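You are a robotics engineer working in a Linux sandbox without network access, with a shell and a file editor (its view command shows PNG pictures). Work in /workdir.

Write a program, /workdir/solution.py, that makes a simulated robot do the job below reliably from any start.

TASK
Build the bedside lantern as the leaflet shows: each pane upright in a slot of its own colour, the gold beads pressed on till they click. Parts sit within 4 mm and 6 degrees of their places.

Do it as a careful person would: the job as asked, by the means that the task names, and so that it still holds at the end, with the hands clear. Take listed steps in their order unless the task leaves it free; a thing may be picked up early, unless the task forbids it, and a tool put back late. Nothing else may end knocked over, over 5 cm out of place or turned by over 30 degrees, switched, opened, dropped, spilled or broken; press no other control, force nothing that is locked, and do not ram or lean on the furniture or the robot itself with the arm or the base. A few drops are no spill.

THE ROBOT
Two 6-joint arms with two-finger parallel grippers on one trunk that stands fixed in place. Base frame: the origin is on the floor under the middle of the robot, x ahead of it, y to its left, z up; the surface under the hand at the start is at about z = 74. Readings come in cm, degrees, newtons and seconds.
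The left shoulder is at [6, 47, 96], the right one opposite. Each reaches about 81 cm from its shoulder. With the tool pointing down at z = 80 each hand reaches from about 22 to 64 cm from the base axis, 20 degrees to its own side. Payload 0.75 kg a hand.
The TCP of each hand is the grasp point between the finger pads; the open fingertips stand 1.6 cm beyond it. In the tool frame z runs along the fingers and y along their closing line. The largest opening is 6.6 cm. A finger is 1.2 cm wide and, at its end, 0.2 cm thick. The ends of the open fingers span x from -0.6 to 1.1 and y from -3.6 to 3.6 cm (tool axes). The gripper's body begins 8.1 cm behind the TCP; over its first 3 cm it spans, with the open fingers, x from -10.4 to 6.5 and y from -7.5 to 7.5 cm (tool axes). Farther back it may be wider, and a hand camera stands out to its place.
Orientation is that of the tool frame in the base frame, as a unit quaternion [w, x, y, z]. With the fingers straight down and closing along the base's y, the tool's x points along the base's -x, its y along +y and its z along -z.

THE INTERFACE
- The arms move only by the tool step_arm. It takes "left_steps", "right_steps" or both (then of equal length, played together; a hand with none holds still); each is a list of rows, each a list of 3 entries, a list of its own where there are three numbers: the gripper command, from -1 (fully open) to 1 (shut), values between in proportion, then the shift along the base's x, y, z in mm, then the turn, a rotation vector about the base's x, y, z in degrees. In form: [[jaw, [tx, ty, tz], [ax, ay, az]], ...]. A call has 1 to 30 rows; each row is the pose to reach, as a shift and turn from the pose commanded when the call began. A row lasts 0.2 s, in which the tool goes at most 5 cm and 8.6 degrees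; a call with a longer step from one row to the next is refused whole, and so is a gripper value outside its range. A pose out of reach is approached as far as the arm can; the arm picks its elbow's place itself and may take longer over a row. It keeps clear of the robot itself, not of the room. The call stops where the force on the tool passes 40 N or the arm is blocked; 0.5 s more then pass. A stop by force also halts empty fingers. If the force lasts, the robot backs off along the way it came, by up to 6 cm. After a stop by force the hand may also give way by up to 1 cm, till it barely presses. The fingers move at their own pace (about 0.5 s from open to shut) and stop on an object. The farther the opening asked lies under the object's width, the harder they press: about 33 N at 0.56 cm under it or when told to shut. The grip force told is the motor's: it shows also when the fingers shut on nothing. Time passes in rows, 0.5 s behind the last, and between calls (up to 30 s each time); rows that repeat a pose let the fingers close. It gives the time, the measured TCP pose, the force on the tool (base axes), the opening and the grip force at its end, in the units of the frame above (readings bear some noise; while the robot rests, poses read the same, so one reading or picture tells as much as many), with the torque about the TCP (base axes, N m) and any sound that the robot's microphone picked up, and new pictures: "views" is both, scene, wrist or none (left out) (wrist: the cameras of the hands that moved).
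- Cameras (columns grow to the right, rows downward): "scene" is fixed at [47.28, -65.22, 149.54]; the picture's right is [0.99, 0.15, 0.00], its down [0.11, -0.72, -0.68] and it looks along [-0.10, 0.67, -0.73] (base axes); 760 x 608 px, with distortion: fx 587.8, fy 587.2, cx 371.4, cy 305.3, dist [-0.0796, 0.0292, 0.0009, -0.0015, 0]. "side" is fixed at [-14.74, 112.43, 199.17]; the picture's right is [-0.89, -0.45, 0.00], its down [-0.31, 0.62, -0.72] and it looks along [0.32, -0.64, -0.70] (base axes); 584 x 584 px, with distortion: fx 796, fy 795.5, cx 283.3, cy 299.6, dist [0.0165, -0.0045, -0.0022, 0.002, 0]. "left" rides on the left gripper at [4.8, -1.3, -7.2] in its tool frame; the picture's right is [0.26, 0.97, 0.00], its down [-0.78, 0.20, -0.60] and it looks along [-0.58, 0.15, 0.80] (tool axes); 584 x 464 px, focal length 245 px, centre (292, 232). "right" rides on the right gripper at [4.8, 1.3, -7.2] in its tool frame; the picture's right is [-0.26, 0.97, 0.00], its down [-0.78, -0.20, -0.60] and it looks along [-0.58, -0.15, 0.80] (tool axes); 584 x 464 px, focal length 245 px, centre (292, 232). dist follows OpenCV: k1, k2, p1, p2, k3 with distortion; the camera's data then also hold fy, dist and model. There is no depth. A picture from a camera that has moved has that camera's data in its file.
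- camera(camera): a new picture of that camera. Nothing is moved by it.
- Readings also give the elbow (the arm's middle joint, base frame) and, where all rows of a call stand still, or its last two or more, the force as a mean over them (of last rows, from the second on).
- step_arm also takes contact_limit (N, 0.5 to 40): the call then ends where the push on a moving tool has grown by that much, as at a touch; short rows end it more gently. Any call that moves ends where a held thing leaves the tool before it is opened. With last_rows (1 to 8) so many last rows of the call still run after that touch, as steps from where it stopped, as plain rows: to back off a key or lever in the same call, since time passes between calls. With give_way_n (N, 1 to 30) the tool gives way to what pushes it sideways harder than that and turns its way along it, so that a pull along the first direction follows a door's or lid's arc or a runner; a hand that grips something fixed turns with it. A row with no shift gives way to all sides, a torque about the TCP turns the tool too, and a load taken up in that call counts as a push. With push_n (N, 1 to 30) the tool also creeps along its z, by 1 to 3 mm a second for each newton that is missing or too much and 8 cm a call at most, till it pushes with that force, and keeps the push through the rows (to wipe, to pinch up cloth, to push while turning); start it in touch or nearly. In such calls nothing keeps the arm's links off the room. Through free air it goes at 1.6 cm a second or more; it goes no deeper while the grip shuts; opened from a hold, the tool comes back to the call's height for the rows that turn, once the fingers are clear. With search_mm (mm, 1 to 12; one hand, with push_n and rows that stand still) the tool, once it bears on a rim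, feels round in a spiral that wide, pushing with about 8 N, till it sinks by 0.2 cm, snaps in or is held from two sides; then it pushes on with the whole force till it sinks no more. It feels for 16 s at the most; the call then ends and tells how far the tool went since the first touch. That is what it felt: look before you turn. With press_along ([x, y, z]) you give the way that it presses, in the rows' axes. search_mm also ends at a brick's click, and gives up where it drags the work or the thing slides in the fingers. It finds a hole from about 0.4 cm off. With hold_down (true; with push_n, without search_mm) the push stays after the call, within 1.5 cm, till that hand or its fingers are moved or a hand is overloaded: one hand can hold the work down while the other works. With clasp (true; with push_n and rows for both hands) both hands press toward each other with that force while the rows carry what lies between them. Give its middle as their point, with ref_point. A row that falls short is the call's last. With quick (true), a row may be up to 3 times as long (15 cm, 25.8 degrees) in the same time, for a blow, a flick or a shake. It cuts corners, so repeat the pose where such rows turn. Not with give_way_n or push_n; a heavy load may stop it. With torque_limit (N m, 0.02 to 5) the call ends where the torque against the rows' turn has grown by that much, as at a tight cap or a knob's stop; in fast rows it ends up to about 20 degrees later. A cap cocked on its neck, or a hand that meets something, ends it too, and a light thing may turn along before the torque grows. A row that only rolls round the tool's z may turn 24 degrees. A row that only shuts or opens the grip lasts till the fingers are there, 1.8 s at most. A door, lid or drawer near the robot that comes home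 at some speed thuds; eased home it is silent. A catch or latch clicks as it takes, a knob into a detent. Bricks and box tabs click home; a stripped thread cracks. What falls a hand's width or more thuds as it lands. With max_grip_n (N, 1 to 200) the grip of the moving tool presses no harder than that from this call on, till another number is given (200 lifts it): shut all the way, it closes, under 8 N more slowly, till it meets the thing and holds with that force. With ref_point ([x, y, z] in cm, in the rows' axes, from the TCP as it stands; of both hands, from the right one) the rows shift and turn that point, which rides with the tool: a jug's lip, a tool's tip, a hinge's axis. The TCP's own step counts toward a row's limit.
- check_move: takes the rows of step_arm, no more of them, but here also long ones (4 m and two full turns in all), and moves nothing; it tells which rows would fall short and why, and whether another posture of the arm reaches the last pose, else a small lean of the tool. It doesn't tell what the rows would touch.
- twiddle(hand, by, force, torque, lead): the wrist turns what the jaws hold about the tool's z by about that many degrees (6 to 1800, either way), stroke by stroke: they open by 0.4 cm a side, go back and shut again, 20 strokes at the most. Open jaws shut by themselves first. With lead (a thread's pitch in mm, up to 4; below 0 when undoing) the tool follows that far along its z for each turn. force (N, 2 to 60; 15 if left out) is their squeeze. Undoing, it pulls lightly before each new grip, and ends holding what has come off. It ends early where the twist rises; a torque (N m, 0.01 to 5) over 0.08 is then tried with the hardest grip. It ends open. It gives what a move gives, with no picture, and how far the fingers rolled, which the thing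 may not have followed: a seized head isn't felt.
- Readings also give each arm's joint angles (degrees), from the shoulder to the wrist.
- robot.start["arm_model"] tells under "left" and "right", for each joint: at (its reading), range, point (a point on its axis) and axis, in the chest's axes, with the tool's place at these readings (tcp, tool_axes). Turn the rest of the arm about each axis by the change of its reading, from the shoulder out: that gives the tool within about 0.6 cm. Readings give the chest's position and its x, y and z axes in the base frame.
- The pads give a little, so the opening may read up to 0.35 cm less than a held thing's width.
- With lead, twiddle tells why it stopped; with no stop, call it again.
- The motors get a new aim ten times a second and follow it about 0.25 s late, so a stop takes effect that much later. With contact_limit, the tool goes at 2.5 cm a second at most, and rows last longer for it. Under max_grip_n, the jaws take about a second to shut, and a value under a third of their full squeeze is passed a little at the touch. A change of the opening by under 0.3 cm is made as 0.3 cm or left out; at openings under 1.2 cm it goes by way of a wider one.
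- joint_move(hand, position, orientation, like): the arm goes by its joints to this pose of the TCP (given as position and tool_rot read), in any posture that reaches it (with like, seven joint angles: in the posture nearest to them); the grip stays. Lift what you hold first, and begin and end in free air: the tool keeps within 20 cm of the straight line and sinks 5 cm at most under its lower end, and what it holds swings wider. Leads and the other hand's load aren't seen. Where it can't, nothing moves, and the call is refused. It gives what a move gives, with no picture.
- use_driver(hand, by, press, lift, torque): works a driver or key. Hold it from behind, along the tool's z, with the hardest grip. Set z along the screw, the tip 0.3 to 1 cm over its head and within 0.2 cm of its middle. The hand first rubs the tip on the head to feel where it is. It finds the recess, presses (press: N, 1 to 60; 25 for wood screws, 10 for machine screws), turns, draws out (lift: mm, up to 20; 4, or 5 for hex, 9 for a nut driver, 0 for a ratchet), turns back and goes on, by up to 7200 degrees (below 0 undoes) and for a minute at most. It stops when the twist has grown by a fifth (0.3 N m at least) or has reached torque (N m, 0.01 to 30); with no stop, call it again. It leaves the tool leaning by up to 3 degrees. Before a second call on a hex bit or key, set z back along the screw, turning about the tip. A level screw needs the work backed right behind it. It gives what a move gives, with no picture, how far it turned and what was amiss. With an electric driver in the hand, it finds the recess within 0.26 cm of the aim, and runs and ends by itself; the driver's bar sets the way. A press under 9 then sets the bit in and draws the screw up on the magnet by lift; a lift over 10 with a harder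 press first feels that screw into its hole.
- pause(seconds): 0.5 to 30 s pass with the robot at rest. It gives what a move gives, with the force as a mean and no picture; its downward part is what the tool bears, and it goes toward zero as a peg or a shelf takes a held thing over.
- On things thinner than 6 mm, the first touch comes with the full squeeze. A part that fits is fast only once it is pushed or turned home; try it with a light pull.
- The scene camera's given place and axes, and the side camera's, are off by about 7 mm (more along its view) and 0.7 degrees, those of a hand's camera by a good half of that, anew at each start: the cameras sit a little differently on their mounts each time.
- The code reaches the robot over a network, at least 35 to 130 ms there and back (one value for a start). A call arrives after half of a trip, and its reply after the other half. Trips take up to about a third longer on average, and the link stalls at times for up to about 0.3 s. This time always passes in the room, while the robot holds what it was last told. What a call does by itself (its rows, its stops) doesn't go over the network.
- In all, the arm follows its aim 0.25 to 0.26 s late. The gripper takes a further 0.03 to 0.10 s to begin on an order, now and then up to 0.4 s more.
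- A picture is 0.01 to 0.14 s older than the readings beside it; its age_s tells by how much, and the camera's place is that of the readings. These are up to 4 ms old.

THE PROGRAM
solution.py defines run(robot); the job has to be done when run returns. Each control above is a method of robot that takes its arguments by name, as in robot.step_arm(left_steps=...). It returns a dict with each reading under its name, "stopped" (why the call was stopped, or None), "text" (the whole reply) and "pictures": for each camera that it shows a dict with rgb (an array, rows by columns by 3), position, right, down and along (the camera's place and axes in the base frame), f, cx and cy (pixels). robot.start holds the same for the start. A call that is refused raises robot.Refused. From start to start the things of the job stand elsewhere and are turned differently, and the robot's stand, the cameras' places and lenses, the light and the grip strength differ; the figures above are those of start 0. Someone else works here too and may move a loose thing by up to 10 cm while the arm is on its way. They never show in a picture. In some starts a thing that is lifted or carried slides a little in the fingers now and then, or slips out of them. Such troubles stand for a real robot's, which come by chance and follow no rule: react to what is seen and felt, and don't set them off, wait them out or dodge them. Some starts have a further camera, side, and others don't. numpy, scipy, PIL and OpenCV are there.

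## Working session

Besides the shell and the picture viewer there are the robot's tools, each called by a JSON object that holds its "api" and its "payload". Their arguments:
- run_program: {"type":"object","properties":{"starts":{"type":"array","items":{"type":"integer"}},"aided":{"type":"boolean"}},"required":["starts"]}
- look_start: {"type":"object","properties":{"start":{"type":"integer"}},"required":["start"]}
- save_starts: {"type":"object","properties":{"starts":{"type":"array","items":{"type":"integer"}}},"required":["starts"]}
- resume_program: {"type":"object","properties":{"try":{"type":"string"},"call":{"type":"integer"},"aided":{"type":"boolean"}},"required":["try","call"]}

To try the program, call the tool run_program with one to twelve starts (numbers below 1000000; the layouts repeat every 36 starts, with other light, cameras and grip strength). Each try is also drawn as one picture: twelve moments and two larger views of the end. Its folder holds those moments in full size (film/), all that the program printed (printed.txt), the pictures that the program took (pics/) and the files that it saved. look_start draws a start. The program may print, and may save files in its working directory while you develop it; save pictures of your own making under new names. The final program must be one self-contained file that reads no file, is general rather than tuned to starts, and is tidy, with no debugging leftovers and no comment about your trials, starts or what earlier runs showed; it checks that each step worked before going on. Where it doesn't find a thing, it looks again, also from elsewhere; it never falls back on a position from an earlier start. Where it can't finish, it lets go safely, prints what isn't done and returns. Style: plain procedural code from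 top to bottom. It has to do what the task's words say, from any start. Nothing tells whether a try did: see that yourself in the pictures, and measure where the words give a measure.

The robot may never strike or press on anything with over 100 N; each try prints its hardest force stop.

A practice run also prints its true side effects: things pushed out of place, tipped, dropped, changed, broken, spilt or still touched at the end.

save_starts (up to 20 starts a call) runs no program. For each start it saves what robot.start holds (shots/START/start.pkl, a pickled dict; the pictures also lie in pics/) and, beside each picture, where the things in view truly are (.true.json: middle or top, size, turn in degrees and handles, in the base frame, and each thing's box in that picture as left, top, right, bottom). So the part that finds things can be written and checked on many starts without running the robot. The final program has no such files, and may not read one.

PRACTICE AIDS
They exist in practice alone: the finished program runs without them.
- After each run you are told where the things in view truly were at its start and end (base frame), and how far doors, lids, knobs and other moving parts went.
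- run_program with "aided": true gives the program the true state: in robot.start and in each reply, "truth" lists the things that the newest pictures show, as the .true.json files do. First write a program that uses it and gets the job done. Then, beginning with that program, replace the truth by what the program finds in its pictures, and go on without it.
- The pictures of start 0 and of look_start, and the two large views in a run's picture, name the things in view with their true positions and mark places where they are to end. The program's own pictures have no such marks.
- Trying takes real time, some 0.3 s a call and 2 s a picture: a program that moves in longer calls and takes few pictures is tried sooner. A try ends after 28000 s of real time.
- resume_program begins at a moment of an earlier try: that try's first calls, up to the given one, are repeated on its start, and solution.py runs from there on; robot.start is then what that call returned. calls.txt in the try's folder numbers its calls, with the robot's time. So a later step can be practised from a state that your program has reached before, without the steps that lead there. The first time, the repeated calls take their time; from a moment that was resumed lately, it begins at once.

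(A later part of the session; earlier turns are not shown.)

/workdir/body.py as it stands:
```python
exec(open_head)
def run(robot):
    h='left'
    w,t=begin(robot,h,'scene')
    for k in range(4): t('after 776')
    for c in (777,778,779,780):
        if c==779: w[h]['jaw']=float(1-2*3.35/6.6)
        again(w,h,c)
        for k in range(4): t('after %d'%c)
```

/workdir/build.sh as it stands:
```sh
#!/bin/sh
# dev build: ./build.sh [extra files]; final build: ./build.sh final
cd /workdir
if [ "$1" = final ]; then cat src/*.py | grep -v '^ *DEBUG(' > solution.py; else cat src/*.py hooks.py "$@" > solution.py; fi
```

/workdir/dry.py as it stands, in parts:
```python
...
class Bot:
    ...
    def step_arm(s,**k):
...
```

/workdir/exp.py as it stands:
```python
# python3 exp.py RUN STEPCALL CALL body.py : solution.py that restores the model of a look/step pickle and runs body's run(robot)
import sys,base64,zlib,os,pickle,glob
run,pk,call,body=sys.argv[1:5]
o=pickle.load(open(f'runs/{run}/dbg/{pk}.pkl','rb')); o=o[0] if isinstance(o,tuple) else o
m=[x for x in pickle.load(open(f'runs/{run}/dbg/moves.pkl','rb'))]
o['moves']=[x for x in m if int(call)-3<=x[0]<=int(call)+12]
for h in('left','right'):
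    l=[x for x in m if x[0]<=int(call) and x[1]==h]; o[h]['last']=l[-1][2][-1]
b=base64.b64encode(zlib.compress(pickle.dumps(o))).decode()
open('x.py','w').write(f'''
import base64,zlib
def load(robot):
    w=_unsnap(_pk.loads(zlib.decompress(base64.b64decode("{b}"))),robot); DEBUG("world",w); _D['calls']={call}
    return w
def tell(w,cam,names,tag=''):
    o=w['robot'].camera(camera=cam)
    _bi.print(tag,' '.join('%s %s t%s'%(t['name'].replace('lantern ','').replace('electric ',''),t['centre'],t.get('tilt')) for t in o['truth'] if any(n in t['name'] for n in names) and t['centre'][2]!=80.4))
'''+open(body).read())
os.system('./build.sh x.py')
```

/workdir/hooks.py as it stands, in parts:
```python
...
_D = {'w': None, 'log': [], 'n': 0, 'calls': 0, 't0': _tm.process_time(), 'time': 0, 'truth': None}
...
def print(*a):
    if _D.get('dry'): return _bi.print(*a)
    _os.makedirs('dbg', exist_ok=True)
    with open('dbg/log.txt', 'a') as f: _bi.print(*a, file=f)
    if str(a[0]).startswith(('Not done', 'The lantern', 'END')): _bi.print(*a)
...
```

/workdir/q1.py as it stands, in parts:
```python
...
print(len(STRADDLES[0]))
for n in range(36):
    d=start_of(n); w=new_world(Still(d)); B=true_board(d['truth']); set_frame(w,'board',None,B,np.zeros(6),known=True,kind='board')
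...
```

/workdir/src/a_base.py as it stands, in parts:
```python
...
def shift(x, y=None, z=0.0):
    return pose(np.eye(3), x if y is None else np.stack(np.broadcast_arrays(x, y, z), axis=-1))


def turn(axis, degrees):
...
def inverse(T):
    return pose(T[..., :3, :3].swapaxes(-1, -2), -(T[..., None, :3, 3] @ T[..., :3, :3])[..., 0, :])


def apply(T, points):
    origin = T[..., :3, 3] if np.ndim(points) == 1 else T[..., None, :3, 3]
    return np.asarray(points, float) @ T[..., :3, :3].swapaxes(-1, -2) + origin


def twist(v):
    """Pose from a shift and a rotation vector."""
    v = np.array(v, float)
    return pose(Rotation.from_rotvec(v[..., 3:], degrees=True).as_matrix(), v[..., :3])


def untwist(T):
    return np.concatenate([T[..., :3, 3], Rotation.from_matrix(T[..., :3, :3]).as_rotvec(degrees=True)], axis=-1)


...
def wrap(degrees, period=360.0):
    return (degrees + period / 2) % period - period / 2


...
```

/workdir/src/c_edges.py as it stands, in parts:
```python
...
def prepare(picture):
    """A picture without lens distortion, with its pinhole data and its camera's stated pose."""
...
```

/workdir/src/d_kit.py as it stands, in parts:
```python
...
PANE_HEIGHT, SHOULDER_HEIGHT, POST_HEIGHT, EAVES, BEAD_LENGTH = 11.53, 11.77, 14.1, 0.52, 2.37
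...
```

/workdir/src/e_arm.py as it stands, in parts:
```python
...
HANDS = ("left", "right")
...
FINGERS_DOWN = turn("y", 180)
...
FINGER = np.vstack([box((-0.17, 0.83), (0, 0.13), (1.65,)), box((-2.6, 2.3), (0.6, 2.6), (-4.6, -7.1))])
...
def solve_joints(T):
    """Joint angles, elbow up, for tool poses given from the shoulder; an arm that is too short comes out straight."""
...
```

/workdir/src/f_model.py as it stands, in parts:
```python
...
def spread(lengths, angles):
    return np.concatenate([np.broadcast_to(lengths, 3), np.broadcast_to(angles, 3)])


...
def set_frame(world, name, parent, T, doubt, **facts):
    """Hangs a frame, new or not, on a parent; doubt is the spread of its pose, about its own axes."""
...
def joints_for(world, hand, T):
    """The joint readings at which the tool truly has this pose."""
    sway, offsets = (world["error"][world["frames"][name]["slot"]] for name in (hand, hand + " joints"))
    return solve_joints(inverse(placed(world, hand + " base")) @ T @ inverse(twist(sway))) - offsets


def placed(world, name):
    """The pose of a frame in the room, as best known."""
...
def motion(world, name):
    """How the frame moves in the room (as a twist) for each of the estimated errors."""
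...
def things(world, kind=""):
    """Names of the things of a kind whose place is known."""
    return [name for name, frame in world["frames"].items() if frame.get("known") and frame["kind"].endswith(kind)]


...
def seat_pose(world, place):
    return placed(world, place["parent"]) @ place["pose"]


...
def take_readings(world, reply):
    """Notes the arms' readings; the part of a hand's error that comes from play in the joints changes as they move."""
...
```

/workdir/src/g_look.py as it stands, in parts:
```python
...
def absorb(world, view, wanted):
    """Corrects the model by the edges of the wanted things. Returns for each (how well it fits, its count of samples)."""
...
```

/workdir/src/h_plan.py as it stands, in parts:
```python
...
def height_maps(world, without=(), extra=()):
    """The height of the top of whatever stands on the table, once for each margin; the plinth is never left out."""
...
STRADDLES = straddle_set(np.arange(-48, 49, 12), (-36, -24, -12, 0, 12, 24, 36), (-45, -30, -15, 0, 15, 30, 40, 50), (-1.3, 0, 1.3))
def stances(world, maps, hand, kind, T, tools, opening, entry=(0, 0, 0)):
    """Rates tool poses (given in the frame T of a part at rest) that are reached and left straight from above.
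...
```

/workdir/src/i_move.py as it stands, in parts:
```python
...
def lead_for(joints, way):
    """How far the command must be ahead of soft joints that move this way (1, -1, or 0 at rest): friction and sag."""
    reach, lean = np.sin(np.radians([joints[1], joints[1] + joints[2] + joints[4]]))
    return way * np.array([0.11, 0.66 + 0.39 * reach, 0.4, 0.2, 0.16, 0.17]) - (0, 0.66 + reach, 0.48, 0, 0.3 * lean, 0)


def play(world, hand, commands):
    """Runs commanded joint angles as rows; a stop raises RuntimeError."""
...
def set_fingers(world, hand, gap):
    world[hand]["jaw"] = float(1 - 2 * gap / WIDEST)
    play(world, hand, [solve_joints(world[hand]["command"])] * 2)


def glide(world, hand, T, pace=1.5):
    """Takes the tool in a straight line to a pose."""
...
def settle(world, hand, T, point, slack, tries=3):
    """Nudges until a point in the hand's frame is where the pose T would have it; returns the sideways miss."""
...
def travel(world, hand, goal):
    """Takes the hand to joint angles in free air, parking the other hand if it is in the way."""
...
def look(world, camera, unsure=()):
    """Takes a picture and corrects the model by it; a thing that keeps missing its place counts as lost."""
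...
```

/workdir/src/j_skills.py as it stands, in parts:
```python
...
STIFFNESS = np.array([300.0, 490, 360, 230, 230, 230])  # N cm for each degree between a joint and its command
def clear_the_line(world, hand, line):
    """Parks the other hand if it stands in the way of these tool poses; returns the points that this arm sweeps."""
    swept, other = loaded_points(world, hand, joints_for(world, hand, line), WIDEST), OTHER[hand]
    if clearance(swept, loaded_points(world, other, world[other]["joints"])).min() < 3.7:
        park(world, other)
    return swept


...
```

```bash
cd /workdir && cat hooks.py | cut -c1-220 | head -70; sed -n 60,182p src/f_model.py | grep -A12 "def lean_of\|def set_frame\|def slotted\|def take_readings"
```

```text
# ---- development hooks (never in the final file)
import pickle as _pk, time as _tm, os as _os
_D = {'w': None, 'log': [], 'n': 0, 'calls': 0, 't0': _tm.process_time(), 'time': 0, 'truth': None}
np.set_printoptions(linewidth=250, suppress=True, precision=2)
import builtins as _bi
def print(*a):
    if _D.get('dry'): return _bi.print(*a)
    _os.makedirs('dbg', exist_ok=True)
    with open('dbg/log.txt', 'a') as f: _bi.print(*a, file=f)
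    if str(a[0]).startswith(('Not done', 'The lantern', 'END')): _bi.print(*a)
_ALL = [RING] + SLOTS + SOCKETS + [TOP] + PINS + STANDS['post'] + STANDS['pane']
def _pname(p):
    for k, q in enumerate(_ALL):
        if q is p: return (['ring'] + ['slot%d' % i for i in range(6)] + ['socket%d' % i for i in range(6)] + ['top'] + ['pin%d' % i for i in range(6)] + ['stand%d' % (i % 6) for i in range(12)])[k]
    return None if p is None else 'spare%s' % p['pose'][:3, 3].round(0)
def _snap(w):
    fr = {k: dict(f, seat=next((i for i, q in enumerate(_ALL) if q is f.get('seat')), f.get('seat'))) for k, f in w['frames'].items()}
    return {**{k: v for k, v in w.items() if k not in ('robot', 'frames')}, 'frames': fr, 'order': []}
def _unsnap(s, robot=None):
    for f in s['frames'].values():
        for k, v in dict(fast=True, seat=None, sightings=0, misses=0, evidence=0, inspections=0, mendings=0, clicked=False, shunned=0, tipped=0, checked=False).items(): f.setdefault(k, v)
        if isinstance(f.get('seat'), int): f['seat'] = _ALL[f['seat']]
    s['robot'] = robot; s['order'] = []; s.setdefault('judged', np.zeros(3)); s.setdefault('begun', False)
    for h in HANDS:
        s[h].setdefault('clicked', False)
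        if 'goal' in s[h]: s[h]['goal'] = (next((q for q in _ALL if q['parent'] == s[h]['goal'][0]['parent'] and np.allclose(q['pose'], s[h]['goal'][0]['pose'])), s[h]['goal'][0]), s[h]['goal'][1])
    return s
class _Stop(Exception): pass
if 'run' in globals():
    _run = run
    def run(robot):
        try: _run(robot)
        except _Stop: print('END by dev stop')
class _Spy:
    def __init__(s, r): s.r = r; s.start = r.start; s.Refused = r.Refused
    def __getattr__(s, k):
        def f(**a):
            if _D['calls'] > _D.get('limit', 2500): _pk.dump(_D['log'], open('dbg/moves.pkl', 'wb')); raise _Stop()
            _D['calls'] += 1; o = getattr(s.r, k)(**a); _D['time'] = o.get('time_s', _D['time'])
            if o.get('truth'): _D['truth'] = o['truth']; _D['seen'] = o['truth'] + [t for t in _D.get('seen', []) if all(np.linalg.norm(np.subtract(t['centre'], u['centre'])) > 1.5 for u in o['truth'])]
            if k == 'camera': _D['pic'] = {x: y for x, y in o['pictures'][a['camera']].items() if x != 'rgb'}
            extra = [l for l in o['text'].split('\n') if l and not l.startswith(('left', 'right', 'chest', 'time_s')) and 'stops so far' not in l] if k != 'camera' else []
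            if extra: print('   #%d %s: %s' % (_D['calls'], k, ' | '.join(extra)[:400]))
            return o
        return f
def DEBUG(tag, *a):
    w = _D['w']; c = '#%d' % _D['calls']
    if tag == '': pass
    elif tag == 'world':
        _D['w'] = a[0]; a[0]['robot'] = _Spy(a[0]['robot']); _os.makedirs('dbg', exist_ok=True)
    elif tag == 'play':
        _D['log'].append((_D['calls'], a[0], np.array(a[1]), w[a[0]]['joints'].copy(), w[a[0]]['force'], w[a[0]]['gap'], _D.get('ctx')))
    elif tag == 'look':
        if not _D.get('dry'): _pk.dump((_snap(w), _D['pic'], a[0]['camera'], list(a[1])), open('dbg/look%04d.pkl' % _D['calls'], 'wb'))
        _D['before'] = {k: placed(w, k) for k in things(w)}; _D['cam'] = placed(w, a[0]['camera'])
    elif tag == 'looked':
        f = a[1]; held = [w[h]['holds'] for h in HANDS if w[h]['holds']]; o = ''
        for k in held:
            h = w['frames'][k]['parent']
            o += ' %s %.2f/%d d%s sd %.2f' % (k, *f.get(k, (0, 0)), (inverse(placed(w, 'plinth')) @ placed(w, k))[:3, 3] - (inverse(_D['before']['plinth']) @ _D['before'][k])[:3, 3], doubt_between(w, k, 'plinth', placed(
        print('  %s look %s n%d mean %.2f%s%s' % (c, a[0]['camera'][:5], len(f), np.mean([x[0] for x in f.values()] or 0), o, ''.join(' LOW %s %.2f/%d' % (k, *x) for k, x in f.items() if x[0] < .38 and x[1] >= 12)))
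    elif tag == 'step':
        print('%s t=%.0f cpu=%.0f STEP %s %s' % (c, _D['time'], _tm.process_time() - _D['t0'], a[0], _pname(a[1])))
        if not _D.get('dry') and not missing(w, 'plinth'):
            o = ''
            for sl in SLOTS:
                k = occupant(w, sl); c0 = apply(seat_pose(w, sl), (0, 0, 5.8))
                tt = [t['tilt'] for t in _D.get('seen', []) if 'pane' in t['name'] and np.linalg.norm(c0 - t['centre']) < 2.5]
def slotted_panes(world):
    return [name for name in things(world, "pane") if world["frames"][name]["parent"] == "plinth"]


def occupant(world, place):
    return next((name for name in things(world) if world["frames"][name]["seat"] is place), None)


def kind_of(world, name):
    return KINDS[world["frames"][name]["kind"]]


def middle_of(world, name):
--
def lean_of(world, name):
    """How far a pane leans outward in its slot."""
    return np.degrees((inverse(seat_pose(world, world["frames"][name]["seat"])) @ placed(world, name))[0, 2])


def remember(world):
    return world["error"].copy(), world["cov"].copy(), {name: dict(frame) for name, frame in world["frames"].items()}


def restore(world, memory):
    world["error"], world["cov"] = memory[0].copy(), memory[1].copy()
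    for name, frame in memory[2].items():
        world["frames"][name].update(frame)
--
def take_readings(world, reply):
    """Notes the arms' readings; the part of a hand's error that comes from play in the joints changes as they move."""
    for hand in HANDS:
        arm, (w, x, y, z) = world[hand], reply[hand + "_tool_rot"]
        read = pose(Rotation.from_quat([x, y, z, w]).as_matrix(), reply[hand + "_position"] - SHOULDER[hand])
        joints = solve_joints(read)
        moved = np.abs(joints - arm.get("joints", joints)).max()
        if moved > 0.1:
            kept, slot = 0.85 * np.exp(-moved / 20), world["frames"][hand]["slot"]
            world["error"][slot] *= kept
            world["cov"][slot] *= kept
            world["cov"][:, slot] *= kept
            add_doubt(world, hand, SWAY * np.sqrt(1 - kept ** 2))
```

```bash
cd /workdir && cat > head2.py <<'E'
def begin2(robot):
    w=load(robot); take_readings(w,robot.start); _D['limit']=9000
    return w
def true_lean(w,name,cam):
    o=w['robot'].camera(camera=cam); S=seat_pose(w,w['frames'][name]['seat']); c0=apply(S,(0,0,5.8))
    t=[t for t in o['truth'] if 'pane' in t['name'] and np.linalg.norm(c0-t['centre'])<2.5]
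    p=[t for t in _D['seen'] if 'plinth' in t['name']][0]
    if not t: return None,o
    r=(np.array(t[0]['centre'])-p['centre'])@S[:3,0]-6.75
    return int(t[0]['tilt']*(np.sign(r) if t[0]['tilt']>1 else 1)),o
def measure(w,name,h):
    t,o=true_lean(w,name,h); v=prepare(o['pictures'][h]); v['camera']=h+' camera'
    set_frame(w,name,'plinth',w['frames'][name]['seat']['pose']@turn('y',t if t and abs(t)>1 else 0),spread(.05,(.3,1.5,1.)))
    absorb(w,v,[n for n in things(w) if 'pane' not in n]); absorb(w,v,[name])
    R=inverse(seat_pose(w,w['frames'][name]['seat']))@placed(w,name)
    return t,np.degrees(apply(R,(0,0,11.5))[0]/11.5)
def stance_for(w,name,mask=None):
    frame, maps, (tools, wide, narrow) = w["frames"][name], height_maps(w, [name]), STRADDLES
    rated = np.array([[stances(w, maps, hand, frame["kind"], seat_pose(w, frame["seat"]), tools, gaps) for gaps in (wide, narrow)] for hand in HANDS])
    costs = rated[:, :, 0].mean(1) + 0.4 * narrow + (0 if mask is None else np.where(mask(tools),0,np.inf))
    arm, k = np.unravel_index(costs.argmin(), costs.shape); h=HANDS[arm]; rise=max(rated[arm, :, 1, k].max(), 5.0)
    _bi.print('stance',name,h,costs.min().round(1),tools[k,:3,1],tools[k,:3,2],wide[k].round(2),narrow[k].round(2))
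    tool=lambda z,x=0: seat_pose(w, frame["seat"]) @ shift(x, 0, z) @ tools[k]
    clear_the_line(w, h, tool(np.linspace(0, rise, 4))); set_fingers(w,h,wide[k]); travel(w,h,joints_for(w,h,tool(rise)))
    for z in(3.,0.): glide(w,h,tool(z)); look(w,h)
    return h,tool,wide[k],narrow[k],rise
def rows(w,h,gaps,**k):
    J=[float(1-2*g/6.6) for g in gaps]
    r=w['robot'].step_arm(**{h+'_steps':[[j,[0,0,0],[0,0,0]] for j in J]},**k); take_readings(w,r); w[h]['jaw']=J[-1]
TIP=np.array([0.3, 0, 1.65])
def f1(m): return '%s/%.1f'%m
E
cat head2.py > body1.py; cat >> body1.py <<'E'
def run(robot):
    w=begin2(robot); look(w,'scene'); name='pane 3'
    h,tool,wide,narrow,rise=stance_for(w,name)
    t=measure(w,name,h)[0]
    for k in range(16):
        if abs(t)<3:
            set_fingers(w,h,1.3); glide(w,h,tool(0,[1.1,-1.1][k%2]),.4); set_fingers(w,h,wide); glide(w,h,tool(1.5)); glide(w,h,tool(0)); t=measure(w,name,h)[0]
        settle(w,h,tool(0),TIP,.1); miss=(apply(placed(w,h),TIP)-apply(tool(0),TIP))@seat_pose(w,w['frames'][name]['seat'])[:3,0]
        set_fingers(w,h,narrow); g=w[h]['gap']; a=measure(w,name,h); w['robot'].pause(seconds=1.); b=measure(w,name,h)
        set_fingers(w,h,wide); c=measure(w,name,h); c2=measure(w,name,h); w['robot'].pause(seconds=2.); d=measure(w,name,h)
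        _bi.print(t,'miss %.2f gap %.2f'%(miss,g),f1(a),f1(b),'open',f1(c),f1(c2),f1(d)); t=d[0]
        if t is None: break
E
python3 exp.py 042_start57 step0635 635 body1.py
```

```text
(no output)
```

{"api": "resume_program", "payload": {"try": "042_start57", "call": 635, "aided": true}}

```text
start 57: the program ran to its end; ended at 1114 s after 189 calls; force stops 0; side effects: none; picture: runs/044_start57/film.png
truly, at the start (base frame, cm): lantern plinth middle [55.4, -5.7, 76.5], turned -89.0 degrees; electric candle middle [59.6, -25.6, 78.0], turned -22.0 degrees; lantern post middle [42.6, -20.9, 81.7], turned -89.0 degrees; lantern post middle [42.7, -25.3, 81.7], turned -89.0 degrees; lantern post middle [42.7, -29.7, 81.7], turned -89.0 degrees; lantern post middle [42.8, -34.1, 81.7], turned -89.0 degrees; lantern post middle [42.8, -38.5, 81.7], turned -89.0 degrees; lantern post middle [42.9, -42.9, 81.7], turned -89.0 degrees; green pane middle [45.2, 30.2, 80.4], turned -89.0 degrees; blue pane middle [45.4, 21.2, 80.4], turned -89.0 degrees; orange pane middle [45.5, 12.2, 80.4], turned -89.0 degrees; green pane middle [60.4, 21.4, 80.4], turned -89.0 degrees; blue pane middle [60.5, 12.4, 80.4], turned -89.0 degrees; orange pane middle [60.2, 30.4, 80.4], turned -89.0 degrees; lantern roof middle [63.6, -43.2, 77.4], turned -106.0 degrees; gold bead middle [43.3, 2.6, 75.4], turned 35.0 degrees
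truly, at the end (base frame, cm): lantern plinth middle [55.4, -5.6, 76.5], turned -89.0 degrees; electric candle middle [55.4, -5.6, 80.0], turned -8.0 degrees; lantern post middle [62.0, -1.6, 83.7], turned 10.0 degrees; lantern post middle [48.5, -1.9, 83.7], turned -54.0 degrees; lantern post middle [42.7, -29.7, 81.7], turned -89.0 degrees; lantern post middle [42.8, -34.1, 81.7], turned -89.0 degrees; lantern post middle [62.2, -9.4, 83.7], turned -145.0 degrees; lantern post middle [55.2, 2.2, 83.7], turned -143.0 degrees; green pane middle [51.9, 0.2, 82.4], turned 31.0 degrees; blue pane middle [61.6, -5.5, 82.4], turned 91.0 degrees; orange pane middle [52.1, -11.5, 82.4], turned 152.0 degrees; green pane middle [59.1, -11.8, 82.4], turned -149.0 degrees; blue pane middle [48.1, -5.8, 82.4], turned -89.0 degrees; orange pane middle [58.4, -0.2, 82.4], turned -29.0 degrees; lantern roof middle [63.6, -43.2, 77.4], turned -106.0 degrees; gold bead middle [43.3, 2.6, 75.4], turned 35.0 degrees
stance pane 3 right 0.5 [1. 0. 0.] [ 0.   -0.64 -0.77] 3.3 0.73
5 miss 0.01 gap 0.75 0/0.3 0/-0.4 open -5/-4.8 -5/-4.9 -5/-4.9
-5 miss -0.03 gap 0.70 0/0.2 0/-0.4 open -5/-4.9 -5/-4.9 -5/-4.9
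-5 miss -0.02 gap 0.80 0/-0.6 0/-0.5 open 5/4.9 5/4.9 5/4.9
5 miss -0.01 gap 0.78 1/0.5 1/0.6 open -5/-4.9 -5/-4.9 -5/-4.9
-5 miss 0.06 gap 0.78 1/-0.7 0/-0.2 open -5/-4.9 -5/-4.9 -5/-4.9
-5 miss -0.10 gap 0.75 0/-0.3 0/0.0 open -5/-4.9 -5/-4.9 -5/-4.9
-5 miss -0.00 gap 0.68 0/-0.3 0/0.3 open 1/1.4 1/1.4 1/1.3
-5 miss 0.03 gap 0.75 0/0.2 0/0.2 open -5/-5.0 -5/-5.0 -5/-5.0
-5 miss -0.02 gap 0.70 0/0.2 0/-0.0 open -5/-5.0 -5/-5.0 -5/-5.0
-5 miss -0.02 gap 0.80 0/0.4 1/0.9 open 1/0.9 1/0.9 1/0.9
5 miss -0.03 gap 0.82 0/-0.6 1/0.3 open 5/4.7 5/4.8 5/4.8
5 miss -0.00 gap 0.65 0/0.0 0/-0.0 open 1/0.7 1/0.7 1/0.7
5 miss -0.02 gap 0.70 1/-0.4 1/-0.0 open -5/-4.9 -5/-5.0 -5/-5.0
-5 miss -0.07 gap 0.80 1/-0.3 0/-0.3 open 5/4.8 5/4.8 5/4.8
5 miss 0.02 gap 0.80 0/0.1 0/-0.2 open -2/-1.9 -2/-1.9 -2/-1.9
-5 miss -0.01 gap 0.78 1/0.3 1/-0.6 open 5/4.8 5/4.8 5/4.8
```

```bash
cd /workdir; cat >> head2.py <<'E'
def touch_set():
    az,tilt,off=np.reshape(np.meshgrid(np.arange(0,360,15),(0,15,30,45,52,60),(-1.2,0,1.2)),(3,-1))
    R=turn('z',az)@turn('y',-tilt)@FINGERS_DOWN
    tips=apply(R,FINGER[:4]*(1,0,1)); low=tips[np.arange(len(R)),tips[...,2].argmin(1)]
    low[tilt==0]=tips[tilt==0].mean(1)
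    return shift(0,off,PANE_HEIGHT)@shift(-low)@R,tilt,az
def top_stance(w,name,mask=None):
    frame, maps = w["frames"][name], height_maps(w, [name]); tools,tilt,az=touch_set()
    rated = np.array([[stances(w, maps, hand, frame["kind"], seat_pose(w, frame["seat"]), shift(x,0,-.2)@tools, 0.) for x in (-.9,.9)] for hand in HANDS])
    costs = rated[:, :, 0].mean(1) + ((tilt-45)/40)**2+ (0 if mask is None else np.where(mask(tilt,az),0,np.inf))
    arm, k = np.unravel_index(costs.argmin(), costs.shape); h=HANDS[arm]; rise=max(rated[arm, :, 1, k].max(), 5.0)
    _bi.print('stance',name,h,costs.min().round(1),tilt[k],az[k])
    tool=lambda z,x=0: seat_pose(w, frame["seat"]) @ shift(x, 0, z) @ tools[k]
    clear_the_line(w, h, tool(np.linspace(0, rise, 4))); set_fingers(w,h,0); travel(w,h,joints_for(w,h,tool(rise)))
    for z in(3.,1.): glide(w,h,tool(z)); look(w,h)
    return h,tool,rise
def sag(w,h,force):
    slopes = motion(w, h)[:, w["frames"][h + " joints"]["slot"]]
    lever = np.degrees(slopes[2] + np.radians(np.cross(slopes[3:].T, apply(placed(w, h), TIP))[:, 2]))
    return -force*lever/STIFFNESS
def drag(w,h,T,force,pace=.2):
    start = placed(w, h); way = untwist(inverse(start) @ T); count=int(np.linalg.norm(way[:3])/pace)+2
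    steps = joints_for(w, h, start @ twist(np.arange(0, count + 1)[:, None] / count * way))
    d=steps[-1]-steps[0]; lead=lead_for(steps[0],np.clip(d/.1,-1,1))+sag(w,h,force)
    play(w,h,list(steps+lead)+[steps[-1]+lead])
def at(w,h,name,tool): return ((apply(placed(w,h),TIP)-apply(tool(0),TIP))@seat_pose(w,w['frames'][name]['seat'])[:3,:3])[[0,2]].round(2)
E
cat head2.py > body1.py; cat >> body1.py <<'E'
def run(robot):
    w=begin2(robot); look(w,'scene')
    for name in('pane 3','pane 1'):
        h,tool,rise=top_stance(w,name)
        t,e=measure(w,name,h)
        for k in range(12):
            x=e/57.3*11.2; goal=0 if abs(e)>1.7 else [.7,-.7][k//2%2]
            glide(w,h,tool(.5,x)); settle(w,h,tool(.5,x),TIP,.1); glide(w,h,tool(-.3,x),.3); p0=at(w,h,name,tool); F=w[h]['force'][2]; a=measure(w,name,h)
            drag(w,h,shift((goal-a[1]/57.3*11.5)*tool(0)[:3,3]*0+(goal-a[1]/57.3*11.5)*seat_pose(w,w['frames'][name]['seat'])[:3,0])@placed(w,h),4); p1=at(w,h,name,tool); b=measure(w,name,h); F2=w[h]['force'][2]
            glide(w,h,shift(0,0,.8)@placed(w,h),.2); p2=at(w,h,name,tool); c=measure(w,name,h); w['robot'].pause(seconds=2.); d=measure(w,name,h)
            _bi.print('%.1f->%.1f'%(e,goal),p0,F,f1(a),p1,F2,f1(b),'lift',p2[0],f1(c),f1(d)); t,e=d
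            if t is None: break
        glide(w,h,tool(rise))
E
python3 exp.py 042_start57 step0635 635 body1.py
```

```text
(no output)
```

{"api": "resume_program", "payload": {"try": "042_start57", "call": 635, "aided": true}}

```text
start 57: the program ran to its end; ended at 1221 s after 252 calls; force stops 0; side effects: none; picture: runs/045_start57/film.png
truly, at the start (base frame, cm): lantern plinth middle [55.4, -5.7, 76.5], turned -89.0 degrees; electric candle middle [59.6, -25.6, 78.0], turned -22.0 degrees; lantern post middle [42.6, -20.9, 81.7], turned -89.0 degrees; lantern post middle [42.7, -25.3, 81.7], turned -89.0 degrees; lantern post middle [42.7, -29.7, 81.7], turned -89.0 degrees; lantern post middle [42.8, -34.1, 81.7], turned -89.0 degrees; lantern post middle [42.8, -38.5, 81.7], turned -89.0 degrees; lantern post middle [42.9, -42.9, 81.7], turned -89.0 degrees; green pane middle [45.2, 30.2, 80.4], turned -89.0 degrees; blue pane middle [45.4, 21.2, 80.4], turned -89.0 degrees; orange pane middle [45.5, 12.2, 80.4], turned -89.0 degrees; green pane middle [60.4, 21.4, 80.4], turned -89.0 degrees; blue pane middle [60.5, 12.4, 80.4], turned -89.0 degrees; orange pane middle [60.2, 30.4, 80.4], turned -89.0 degrees; lantern roof middle [63.6, -43.2, 77.4], turned -106.0 degrees; gold bead middle [43.3, 2.6, 75.4], turned 35.0 degrees
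truly, at the end (base frame, cm): lantern plinth middle [55.4, -5.6, 76.5], turned -89.0 degrees; electric candle middle [55.4, -5.6, 80.0], turned -8.0 degrees; lantern post middle [62.0, -1.6, 83.7], turned 10.0 degrees; lantern post middle [48.5, -1.9, 83.7], turned -54.0 degrees; lantern post middle [42.7, -29.7, 81.7], turned -89.0 degrees; lantern post middle [42.8, -34.1, 81.7], turned -89.0 degrees; lantern post middle [62.2, -9.4, 83.7], turned -145.0 degrees; lantern post middle [55.2, 2.2, 83.7], turned -143.0 degrees; green pane middle [51.9, 0.2, 82.4], turned 31.0 degrees; blue pane middle [62.1, -5.5, 82.4], turned 91.0 degrees; orange pane middle [52.1, -11.5, 82.4], turned 152.0 degrees; green pane middle [59.1, -11.8, 82.4], turned -149.0 degrees; blue pane middle [48.6, -5.7, 82.4], turned -90.0 degrees; orange pane middle [58.4, -0.1, 82.4], turned -29.0 degrees; lantern roof middle [63.6, -43.2, 77.4], turned -106.0 degrees; gold bead middle [43.3, 2.6, 75.4], turned 35.0 degrees
stance pane 3 right 0.2 30.0 225.0
5.1->0.0 [ 0.87 -0.01] 5.6 4/4.3 [-0.09  0.01] 5.0 1/-0.5 lift -0.1 -5/-4.7 -5/-4.7
-4.7->0.0 [-1.08 -0.02] 4.4 -5/-4.6 [-0.14 -0.02] 2.0 0/0.1 lift -0.15 0/0.8 0/0.4
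0.4->-0.7 [-0.23  0.03] 6.1 1/-0.5 [-0.82 -0.04] 4.2 -4/-3.5 lift -0.96 -5/-4.6 -5/-4.6
-4.6->0.0 [-0.91 -0.  ] 5.9 -5/-4.6 [ 0.11 -0.04] 3.0 0/0.3 lift 0.09 0/0.3 0/0.3
0.3->0.7 [-0.07  0.01] 5.1 1/-0.7 [ 0.94 -0.09] 1.5 4/4.2 lift 0.91 5/5.2 5/5.2
5.2->0.0 [ 0.89 -0.03] 4.2 5/4.9 [-0.12 -0.01] 4.7 0/-0.2 lift -0.26 -2/-1.5 -2/-1.5
-1.5->-0.7 [-0.43  0.02] 4.9 -3/-2.1 [-0.77 -0.01] 5.0 -4/-3.8 lift -0.78 -4/-3.8 -4/-3.8
-3.8->0.0 [-0.89 -0.02] 5.5 -5/-4.5 [ 0.13 -0.03] 1.7 0/0.4 lift 0.08 0/0.4 0/0.4
0.4->0.7 [-0.18  0.01] 5.2 1/-0.6 [ 0.76 -0.06] 2.0 4/4.1 lift 0.73 5/5.2 5/5.2
5.2->0.0 [ 0.88 -0.02] 4.7 5/4.9 [-0.18 -0.01] 4.6 1/-0.4 lift -0.22 0/0.3 0/0.4
0.4->-0.7 [ 0.01 -0.01] 4.0 0/0.1 [-0.75 -0.04] 4.5 -4/-3.6 lift -0.76 -5/-4.6 -5/-4.5
-4.5->0.0 [-0.99 -0.01] 3.8 -5/-4.5 [ 0.04 -0.06] 3.1 0/0.5 lift -0.01 0/0.4 0/0.4
stance pane 1 right 2.1 52.0 30.0
-5.4->0.0 [-0.95  0.02] 4.6 -5/-5.1 [0.02 0.06] 6.6 0/-0.5 lift 0.1 5/4.5 5/4.5
4.5->0.0 [0.86 0.04] 3.5 5/4.6 [-0.3  -1.15] -2.5 5/4.8 lift -0.3 5/4.6 5/4.5
4.5->0.0 [1.16 0.11] 1.0 5/4.4 [0.28 0.04] 2.0 0/-0.2 lift 0.32 5/4.5 5/4.5
4.5->0.0 [0.98 0.04] 4.5 4/3.0 [0.39 0.03] 1.7 1/0.2 lift 0.4 -2/-2.2 -2/-2.2
-2.2->0.0 [-0.36  0.1 ] 3.6 -2/-2.1 [-0.05  0.06] 5.2 1/-1.1 lift 0.02 -2/-2.6 -2/-2.6
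-2.6->0.0 [-0.56  0.05] 3.3 -2/-2.7 [-0.06  0.07] 6.5 1/-1.2 lift -0.02 5/4.5 5/4.5
4.5->0.0 [1.   0.08] 3.9 4/3.0 [ 0.32 -0.  ] 1.2 1/0.0 lift 0.3 0/-0.5 0/-0.5
-0.5->-0.7 [-0.1   0.09] 4.6 0/-0.6 [-0.95 -1.23] -2.9 1/0.5 lift -0.96 1/0.3 1/0.3
0.3->0.7 [0.14 0.09] 4.5 0/-0.6 [1.1  0.03] 4.8 4/3.5 lift 1.06 5/4.7 5/4.7
4.7->0.0 [0.99 0.06] 4.1 4/2.9 [0.41 0.03] 1.6 1/0.2 lift 0.4 0/-0.5 0/-0.5
-0.5->-0.7 [0.09 0.08] 4.6 0/-0.6 [-0.59 -0.44] -1.6 5/4.6 lift -0.45 5/4.6 5/4.5
4.5->0.0 [1.02 0.06] 3.9 4/3.1 [0.35 0.02] 1.1 1/0.1 lift 0.33 0/-0.5 0/-0.5
```

```bash
cd /workdir && python3 - <<'E'
s=open('head2.py').read()
s=s.replace("return shift(0,off,PANE_HEIGHT)@shift(-low)@R,tilt,az","return shift(0,off,PANE_HEIGHT)@R@shift(-(FINGER[0]*.94+FINGER[4]*.06)*(1,0,1)),tilt,az")
s=s.replace("shift(x,0,-.2)@tools","shift(x,0,-.1)@tools")
open('head2.py','w').write(s)
from lib import *
print(FINGER[0],FINGER[4], apply(turn('y',-60)@FINGERS_DOWN,FINGER[:5]))
E
cat head2.py > body1.py; cat >> body1.py <<'E'
def lift(w,h,v):
    if v=='slow': glide(w,h,shift(0,0,.8)@placed(w,h),.08)
    if v=='quick': glide(w,h,shift(0,0,2)@placed(w,h),3)
    if v=='shoulder':
        q=solve_joints(w[h]['command'])-(0,4,0,0,0,0); play(w,h,[q,q])
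def run(robot):
    w=begin2(robot); look(w,'scene')
    for name in('pane 3','pane 1'):
        h,tool,rise=top_stance(w,name,lambda t,a:(t>50)&(np.abs(wrap(a,180))<50))
        t,e=measure(w,name,h); res={}; n=seat_pose(w,w['frames'][name]['seat'])[:3,0]
        for k in range(30):
            x=e/57.3*11.2; v=['slow','quick','shoulder'][k%3]
            glide(w,h,tool(.5,x)); settle(w,h,tool(.5,x),TIP,.1); glide(w,h,tool(-.3,x),.3)
            if abs(e)<1.7: drag(w,h,shift([.7,-.7][k//3%2]*n)@placed(w,h),4)
            for j in range(3):
                a=measure(w,name,h)
                if abs(a[1])<.6 or at(w,h,name,tool)[1]<-.5: break
                drag(w,h,shift(-a[1]/57.3*11.5*n)@placed(w,h),4)
            z=at(w,h,name,tool)[1]
            lift(w,h,v); w['robot'].pause(seconds=2.); d=measure(w,name,h)
            res.setdefault(v,[]).append('%d:%.1f>%.1f'%(j,a[1],d[1])+('!' if z<-.5 else '')); t,e=d
            if t is None: break
        for v in res: _bi.print(v,*res[v])
        _bi.print('z',z)
        glide(w,h,tool(rise))
E
python3 exp.py 042_start57 step0635 635 body1.py
```

```text
[-0.17  0.    1.65] [-2.6  0.6 -4.6] [[ 1.51  0.   -0.68]
 [ 1.51  0.13 -0.68]
 [ 1.01  0.   -1.54]
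 [ 1.01  0.13 -1.54]
 [-2.68  0.6   4.55]]
```

{"api": "resume_program", "payload": {"try": "042_start57", "call": 635, "aided": true}}

```text
start 57: the program ran to its end; ended at 1750 s after 623 calls; force stops 0; side effects: none; picture: runs/046_start57/film.png
truly, at the start (base frame, cm): lantern plinth middle [55.4, -5.7, 76.5], turned -89.0 degrees; electric candle middle [59.6, -25.6, 78.0], turned -22.0 degrees; lantern post middle [42.6, -20.9, 81.7], turned -89.0 degrees; lantern post middle [42.7, -25.3, 81.7], turned -89.0 degrees; lantern post middle [42.7, -29.7, 81.7], turned -89.0 degrees; lantern post middle [42.8, -34.1, 81.7], turned -89.0 degrees; lantern post middle [42.8, -38.5, 81.7], turned -89.0 degrees; lantern post middle [42.9, -42.9, 81.7], turned -89.0 degrees; green pane middle [45.2, 30.2, 80.4], turned -89.0 degrees; blue pane middle [45.4, 21.2, 80.4], turned -89.0 degrees; orange pane middle [45.5, 12.2, 80.4], turned -89.0 degrees; green pane middle [60.4, 21.4, 80.4], turned -89.0 degrees; blue pane middle [60.5, 12.4, 80.4], turned -89.0 degrees; orange pane middle [60.2, 30.4, 80.4], turned -89.0 degrees; lantern roof middle [63.6, -43.2, 77.4], turned -106.0 degrees; gold bead middle [43.3, 2.6, 75.4], turned 35.0 degrees
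truly, at the end (base frame, cm): lantern plinth middle [55.5, -5.4, 76.5], turned -75.0 degrees; electric candle middle [55.5, -5.4, 80.0], turned 6.0 degrees; lantern post middle [61.0, 0.1, 83.7], turned 13.0 degrees; lantern post middle [48.0, -3.4, 83.7], turned -40.0 degrees; lantern post middle [42.8, -29.6, 81.7], turned -89.0 degrees; lantern post middle [42.9, -34.0, 81.7], turned -89.0 degrees; lantern post middle [63.0, -7.4, 83.7], turned -132.0 degrees; lantern post middle [53.5, 2.1, 83.7], turned -129.0 degrees; green pane middle [50.5, -0.3, 82.4], turned 45.0 degrees; blue pane middle [62.5, -3.4, 82.4], turned 105.0 degrees; orange pane middle [53.6, -12.4, 82.4], turned 165.0 degrees; green pane middle [60.6, -10.5, 82.4], turned -135.0 degrees; blue pane middle [48.5, -7.2, 82.4], turned -75.0 degrees; orange pane middle [57.2, 0.6, 82.4], turned -15.0 degrees; lantern roof middle [63.7, -43.2, 77.4], turned -106.0 degrees; gold bead middle [43.4, 2.6, 75.4], turned 35.0 degrees
stance pane 3 left 0.3 52.0 150.0
slow 1:-0.4>5.0 1:-4.5>-4.2! 1:-4.6>-4.0! 1:-4.2>-4.2! 1:-4.5>-4.5! 1:-4.8>-5.0! 1:-4.9>-4.7! 1:-5.2>-5.3! 1:-4.9>-4.8! 1:-5.4>-5.4!
quick 2:-0.4>5.5 1:-4.6>-4.2! 1:-4.6>-3.9! 1:-4.6>-4.3! 1:-4.7>-4.6! 1:-4.8>-4.3! 1:-5.3>-4.9! 1:-5.1>-4.9! 1:-5.8>-5.3! 1:-5.7>-4.9!
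shoulder 2:-0.1>-3.9 1:-4.6>-3.0! 1:-4.1>-3.2! 1:-4.6>-3.3! 1:-4.7>-3.9! 1:-5.0>-4.1! 1:-4.9>-4.4! 1:-5.0>-4.6! 1:-5.4>-4.4! 1:-5.5>-5.1!
z -1.32
stance pane 1 right 17.2 52.0 30.0
slow 0:-0.0>-0.0 1:5.0>5.0! 1:5.0>5.0! 1:5.0>5.0! 1:5.0>5.0! 1:5.0>5.0! 1:5.0>5.0! 1:5.0>5.0! 1:5.0>5.0! 1:5.0>5.0!
quick 0:5.0>5.0! 1:5.0>5.0! 1:5.0>5.0! 1:5.0>5.0! 1:5.0>5.0! 1:5.0>5.0! 1:5.0>5.0! 1:5.0>5.0! 1:5.0>5.0! 1:5.0>5.0!
shoulder 1:5.0>5.0! 0:6.0>5.0! 1:5.0>5.0! 1:5.0>5.0! 1:5.0>5.0! 1:5.0>5.0! 1:5.0>5.0! 1:5.0>5.0! 1:5.0>5.0! 1:5.0>5.0!
z -1.47
```

```bash
cd /workdir && sed -i 's/(FINGER\[0\]\*.94+FINGER\[4\]\*.06)/np.array([.88,0,1.45])/' head2.py body1.py && sed -i 's/(0,15,30,45,52,60)/(0,15,30,45,52,60,68)/; s/(t>50)&(np.abs(wrap(a,180))<50)/(t>55)\&(np.abs(wrap(a,180))<50)/; s/if t is None: break/if t is None or sum("!" in x for r in res.values() for x in r)>3: break/' body1.py && python3 exp.py 042_start57 step0635 635 body1.py
```

```text
(no output)
```

{"api": "resume_program", "payload": {"try": "042_start57", "call": 635, "aided": true}}

```text
start 57: the program ran to its end; ended at 1698 s after 611 calls; force stops 0; side effects: none; picture: runs/047_start57/film.png
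truly, at the start (base frame, cm): lantern plinth middle [55.4, -5.7, 76.5], turned -89.0 degrees; electric candle middle [59.6, -25.6, 78.0], turned -22.0 degrees; lantern post middle [42.6, -20.9, 81.7], turned -89.0 degrees; lantern post middle [42.7, -25.3, 81.7], turned -89.0 degrees; lantern post middle [42.7, -29.7, 81.7], turned -89.0 degrees; lantern post middle [42.8, -34.1, 81.7], turned -89.0 degrees; lantern post middle [42.8, -38.5, 81.7], turned -89.0 degrees; lantern post middle [42.9, -42.9, 81.7], turned -89.0 degrees; green pane middle [45.2, 30.2, 80.4], turned -89.0 degrees; blue pane middle [45.4, 21.2, 80.4], turned -89.0 degrees; orange pane middle [45.5, 12.2, 80.4], turned -89.0 degrees; green pane middle [60.4, 21.4, 80.4], turned -89.0 degrees; blue pane middle [60.5, 12.4, 80.4], turned -89.0 degrees; orange pane middle [60.2, 30.4, 80.4], turned -89.0 degrees; lantern roof middle [63.6, -43.2, 77.4], turned -106.0 degrees; gold bead middle [43.3, 2.6, 75.4], turned 35.0 degrees
truly, at the end (base frame, cm): lantern plinth middle [55.4, -5.6, 76.5], turned -89.0 degrees; electric candle middle [55.4, -5.6, 80.0], turned -8.0 degrees; lantern post middle [62.0, -1.6, 83.7], turned 10.0 degrees; lantern post middle [48.5, -1.9, 83.7], turned -54.0 degrees; lantern post middle [42.7, -29.7, 81.7], turned -89.0 degrees; lantern post middle [42.8, -34.1, 81.7], turned -89.0 degrees; lantern post middle [62.2, -9.4, 83.7], turned -145.0 degrees; lantern post middle [55.2, 2.2, 83.7], turned -143.0 degrees; green pane middle [51.9, 0.2, 82.4], turned 31.0 degrees; blue pane middle [62.6, -5.5, 82.4], turned 91.0 degrees; orange pane middle [52.1, -11.5, 82.4], turned 152.0 degrees; green pane middle [59.1, -11.8, 82.4], turned -149.0 degrees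; blue pane middle [49.1, -5.8, 82.4], turned -89.0 degrees; orange pane middle [58.4, -0.2, 82.4], turned -29.0 degrees; lantern roof middle [63.6, -43.2, 77.4], turned -106.0 degrees; gold bead middle [43.3, 2.6, 75.4], turned 35.0 degrees
stance pane 3 right 0.6 60.0 165.0
slow 1:0.2>1.1 1:0.4>-4.3 1:-0.6>-4.4 2:-0.2>-4.5 1:-0.6>-4.4 1:0.3>0.2 1:-0.6>-4.4 1:0.2>0.1 1:-4.5>-4.3! 1:-0.1>2.0
quick 2:0.1>0.1 2:-0.1>-4.6 2:0.0>-4.6 1:-0.6>-4.5 2:-0.2>-4.5 1:0.2>0.0 1:-0.5>-4.5 1:0.2>-4.7 2:-0.0>-4.5 1:0.5>1.0
shoulder 2:0.2>0.1 1:-0.5>-4.5 2:-0.0>-4.5 2:-0.2>-4.6 2:-0.2>5.4 1:-0.6>-4.6 2:-0.5>5.2 2:0.2>1.1 1:-0.6>-4.7 2:-0.5>-4.7
z 0.13
stance pane 1 right 9.9 60.0 15.0
slow 1:0.1>0.0 1:-0.1>0.0 1:0.2>0.0 1:0.3>-5.1 1:0.4>1.1 1:-0.4>0.1 1:0.2>0.2 2:0.0>-0.2 2:0.5>-1.7 1:0.2>0.1
quick 1:0.1>-5.1 1:-0.3>0.0 1:-0.1>4.7 1:0.2>0.1 0:0.2>-5.0 1:-0.4>-5.2 1:0.5>-5.0 0:-0.1>4.6 1:0.4>-1.9 1:-0.3>4.7
shoulder 1:0.2>0.1 1:-0.5>-5.2 1:0.2>4.8 1:-0.6>0.2 1:0.2>0.1 1:0.2>0.1 1:0.0>4.7 1:0.6>4.8 0:-0.3>-5.1 1:0.5>4.9
z 0.12
```

```bash
cd /workdir && python3 - <<'E'
s=open('body1.py').read()
s=s.replace("""    if v=='shoulder':
""","""    if v[:4]=='ramp':
        q0=solve_joints(w[h]['command']); q=joints_for(w,h,shift(0,0,.3)@placed(w,h)); q1=q+lead_for(q,np.clip((q-w[h]['joints'])/.1,-1,1))
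        play(w,h,list(np.linspace(q0,q1,int(v[4:])+1)[1:]))
        glide(w,h,shift(0,0,.5)@placed(w,h),.1)
    if v[:2]=='sh':
        q0=solve_joints(w[h]['command']); play(w,h,list(np.linspace(q0,q0-(0,3,0,0,0,0),int(v[2:])+1)[1:]))
        glide(w,h,shift(0,0,.5)@placed(w,h),.1)
    if v=='xx':
""").replace("['slow','quick','shoulder']","['ramp30','ramp90','sh60']").replace("range(30)","range(36)")
open('body1.py','w').write(s)
E
python3 exp.py 042_start57 step0635 635 body1.py
```

```text
(no output)
```

{"api": "resume_program", "payload": {"try": "042_start57", "call": 635, "aided": true}}

```text
start 57: the program ran to its end; ended at 2808 s after 864 calls; force stops 0; side effects: none; picture: runs/048_start57/film.png
truly, at the start (base frame, cm): lantern plinth middle [55.4, -5.7, 76.5], turned -89.0 degrees; electric candle middle [59.6, -25.6, 78.0], turned -22.0 degrees; lantern post middle [42.6, -20.9, 81.7], turned -89.0 degrees; lantern post middle [42.7, -25.3, 81.7], turned -89.0 degrees; lantern post middle [42.7, -29.7, 81.7], turned -89.0 degrees; lantern post middle [42.8, -34.1, 81.7], turned -89.0 degrees; lantern post middle [42.8, -38.5, 81.7], turned -89.0 degrees; lantern post middle [42.9, -42.9, 81.7], turned -89.0 degrees; green pane middle [45.2, 30.2, 80.4], turned -89.0 degrees; blue pane middle [45.4, 21.2, 80.4], turned -89.0 degrees; orange pane middle [45.5, 12.2, 80.4], turned -89.0 degrees; green pane middle [60.4, 21.4, 80.4], turned -89.0 degrees; blue pane middle [60.5, 12.4, 80.4], turned -89.0 degrees; orange pane middle [60.2, 30.4, 80.4], turned -89.0 degrees; lantern roof middle [63.6, -43.2, 77.4], turned -106.0 degrees; gold bead middle [43.3, 2.6, 75.4], turned 35.0 degrees
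truly, at the end (base frame, cm): lantern plinth middle [55.4, -5.6, 76.5], turned -89.0 degrees; electric candle middle [55.4, -5.6, 80.0], turned -8.0 degrees; lantern post middle [62.0, -1.6, 83.7], turned 10.0 degrees; lantern post middle [48.5, -1.9, 83.7], turned -54.0 degrees; lantern post middle [42.7, -29.7, 81.7], turned -89.0 degrees; lantern post middle [42.8, -34.1, 81.7], turned -89.0 degrees; lantern post middle [62.2, -9.4, 83.7], turned -145.0 degrees; lantern post middle [55.2, 2.2, 83.7], turned -143.0 degrees; green pane middle [51.9, 0.2, 82.4], turned 31.0 degrees; blue pane middle [62.2, -5.4, 82.4], turned 91.0 degrees; orange pane middle [52.0, -11.5, 82.4], turned 152.0 degrees; green pane middle [59.1, -11.8, 82.4], turned -149.0 degrees; blue pane middle [49.1, -5.7, 82.4], turned -89.0 degrees; orange pane middle [58.4, -0.1, 82.4], turned -29.0 degrees; lantern roof middle [63.6, -43.2, 77.4], turned -106.0 degrees; gold bead middle [43.3, 2.6, 75.4], turned 35.0 degrees
stance pane 3 right 0.6 60.0 165.0
ramp30 1:0.2>-4.5 1:-0.5>-4.5 1:-4.4>-4.3! 1:-0.3>5.1 0:0.5>5.1 2:-0.4>-4.5 2:-0.9>-4.5 1:0.2>0.1 1:0.5>0.2 1:-0.4>4.7 0:0.5>-4.4 2:-0.8>-4.6
ramp90 1:-0.4>-4.5 2:0.2>0.5 2:-0.0>-4.4 1:0.3>0.3 1:0.2>0.2 1:-0.5>-4.6 2:-0.5>-4.4 1:-0.6>5.1 1:0.1>0.3 0:-4.5>-4.2! 2:-0.2>0.4 2:-0.5>0.6
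sh60 1:-0.5>-4.5 1:-0.2>0.5 2:-0.1>1.7 1:-0.1>-1.3 2:0.3>0.1 1:-0.6>-4.6 2:-0.3>5.0 1:0.2>0.1 1:0.1>0.0 2:-0.3>0.3 1:-4.4>-4.5! 2:-0.5>0.4
z 0.13
stance pane 1 right 2.4 60.0 15.0
ramp30 1:0.2>0.1 1:-0.5>-0.1 1:0.3>-5.0 1:0.2>0.1 1:0.2>-5.0 1:0.2>0.1 2:0.5>-5.0 1:0.2>0.1 1:0.2>-5.0 1:0.2>0.0 1:0.2>0.1 0:-0.2>-0.3
ramp90 1:0.5>1.7 1:-0.2>-0.1 1:0.2>0.1 1:-0.4>0.1 1:0.1>0.1 1:-0.5>1.2 1:-0.1>0.1 1:-0.2>0.1 1:0.2>0.1 1:-0.3>0.0 1:0.5>4.8 0:-0.4>-0.3
sh60 0:0.2>1.6 1:-0.1>-0.1 0:0.0>-5.0 1:-0.4>0.1 1:0.4>-5.0 1:-0.0>-0.1 1:0.5>-5.0 1:-0.1>0.0 1:0.5>-5.0 1:-0.2>-5.2 2:0.4>-0.2 0:0.1>0.6
z -0.36
```

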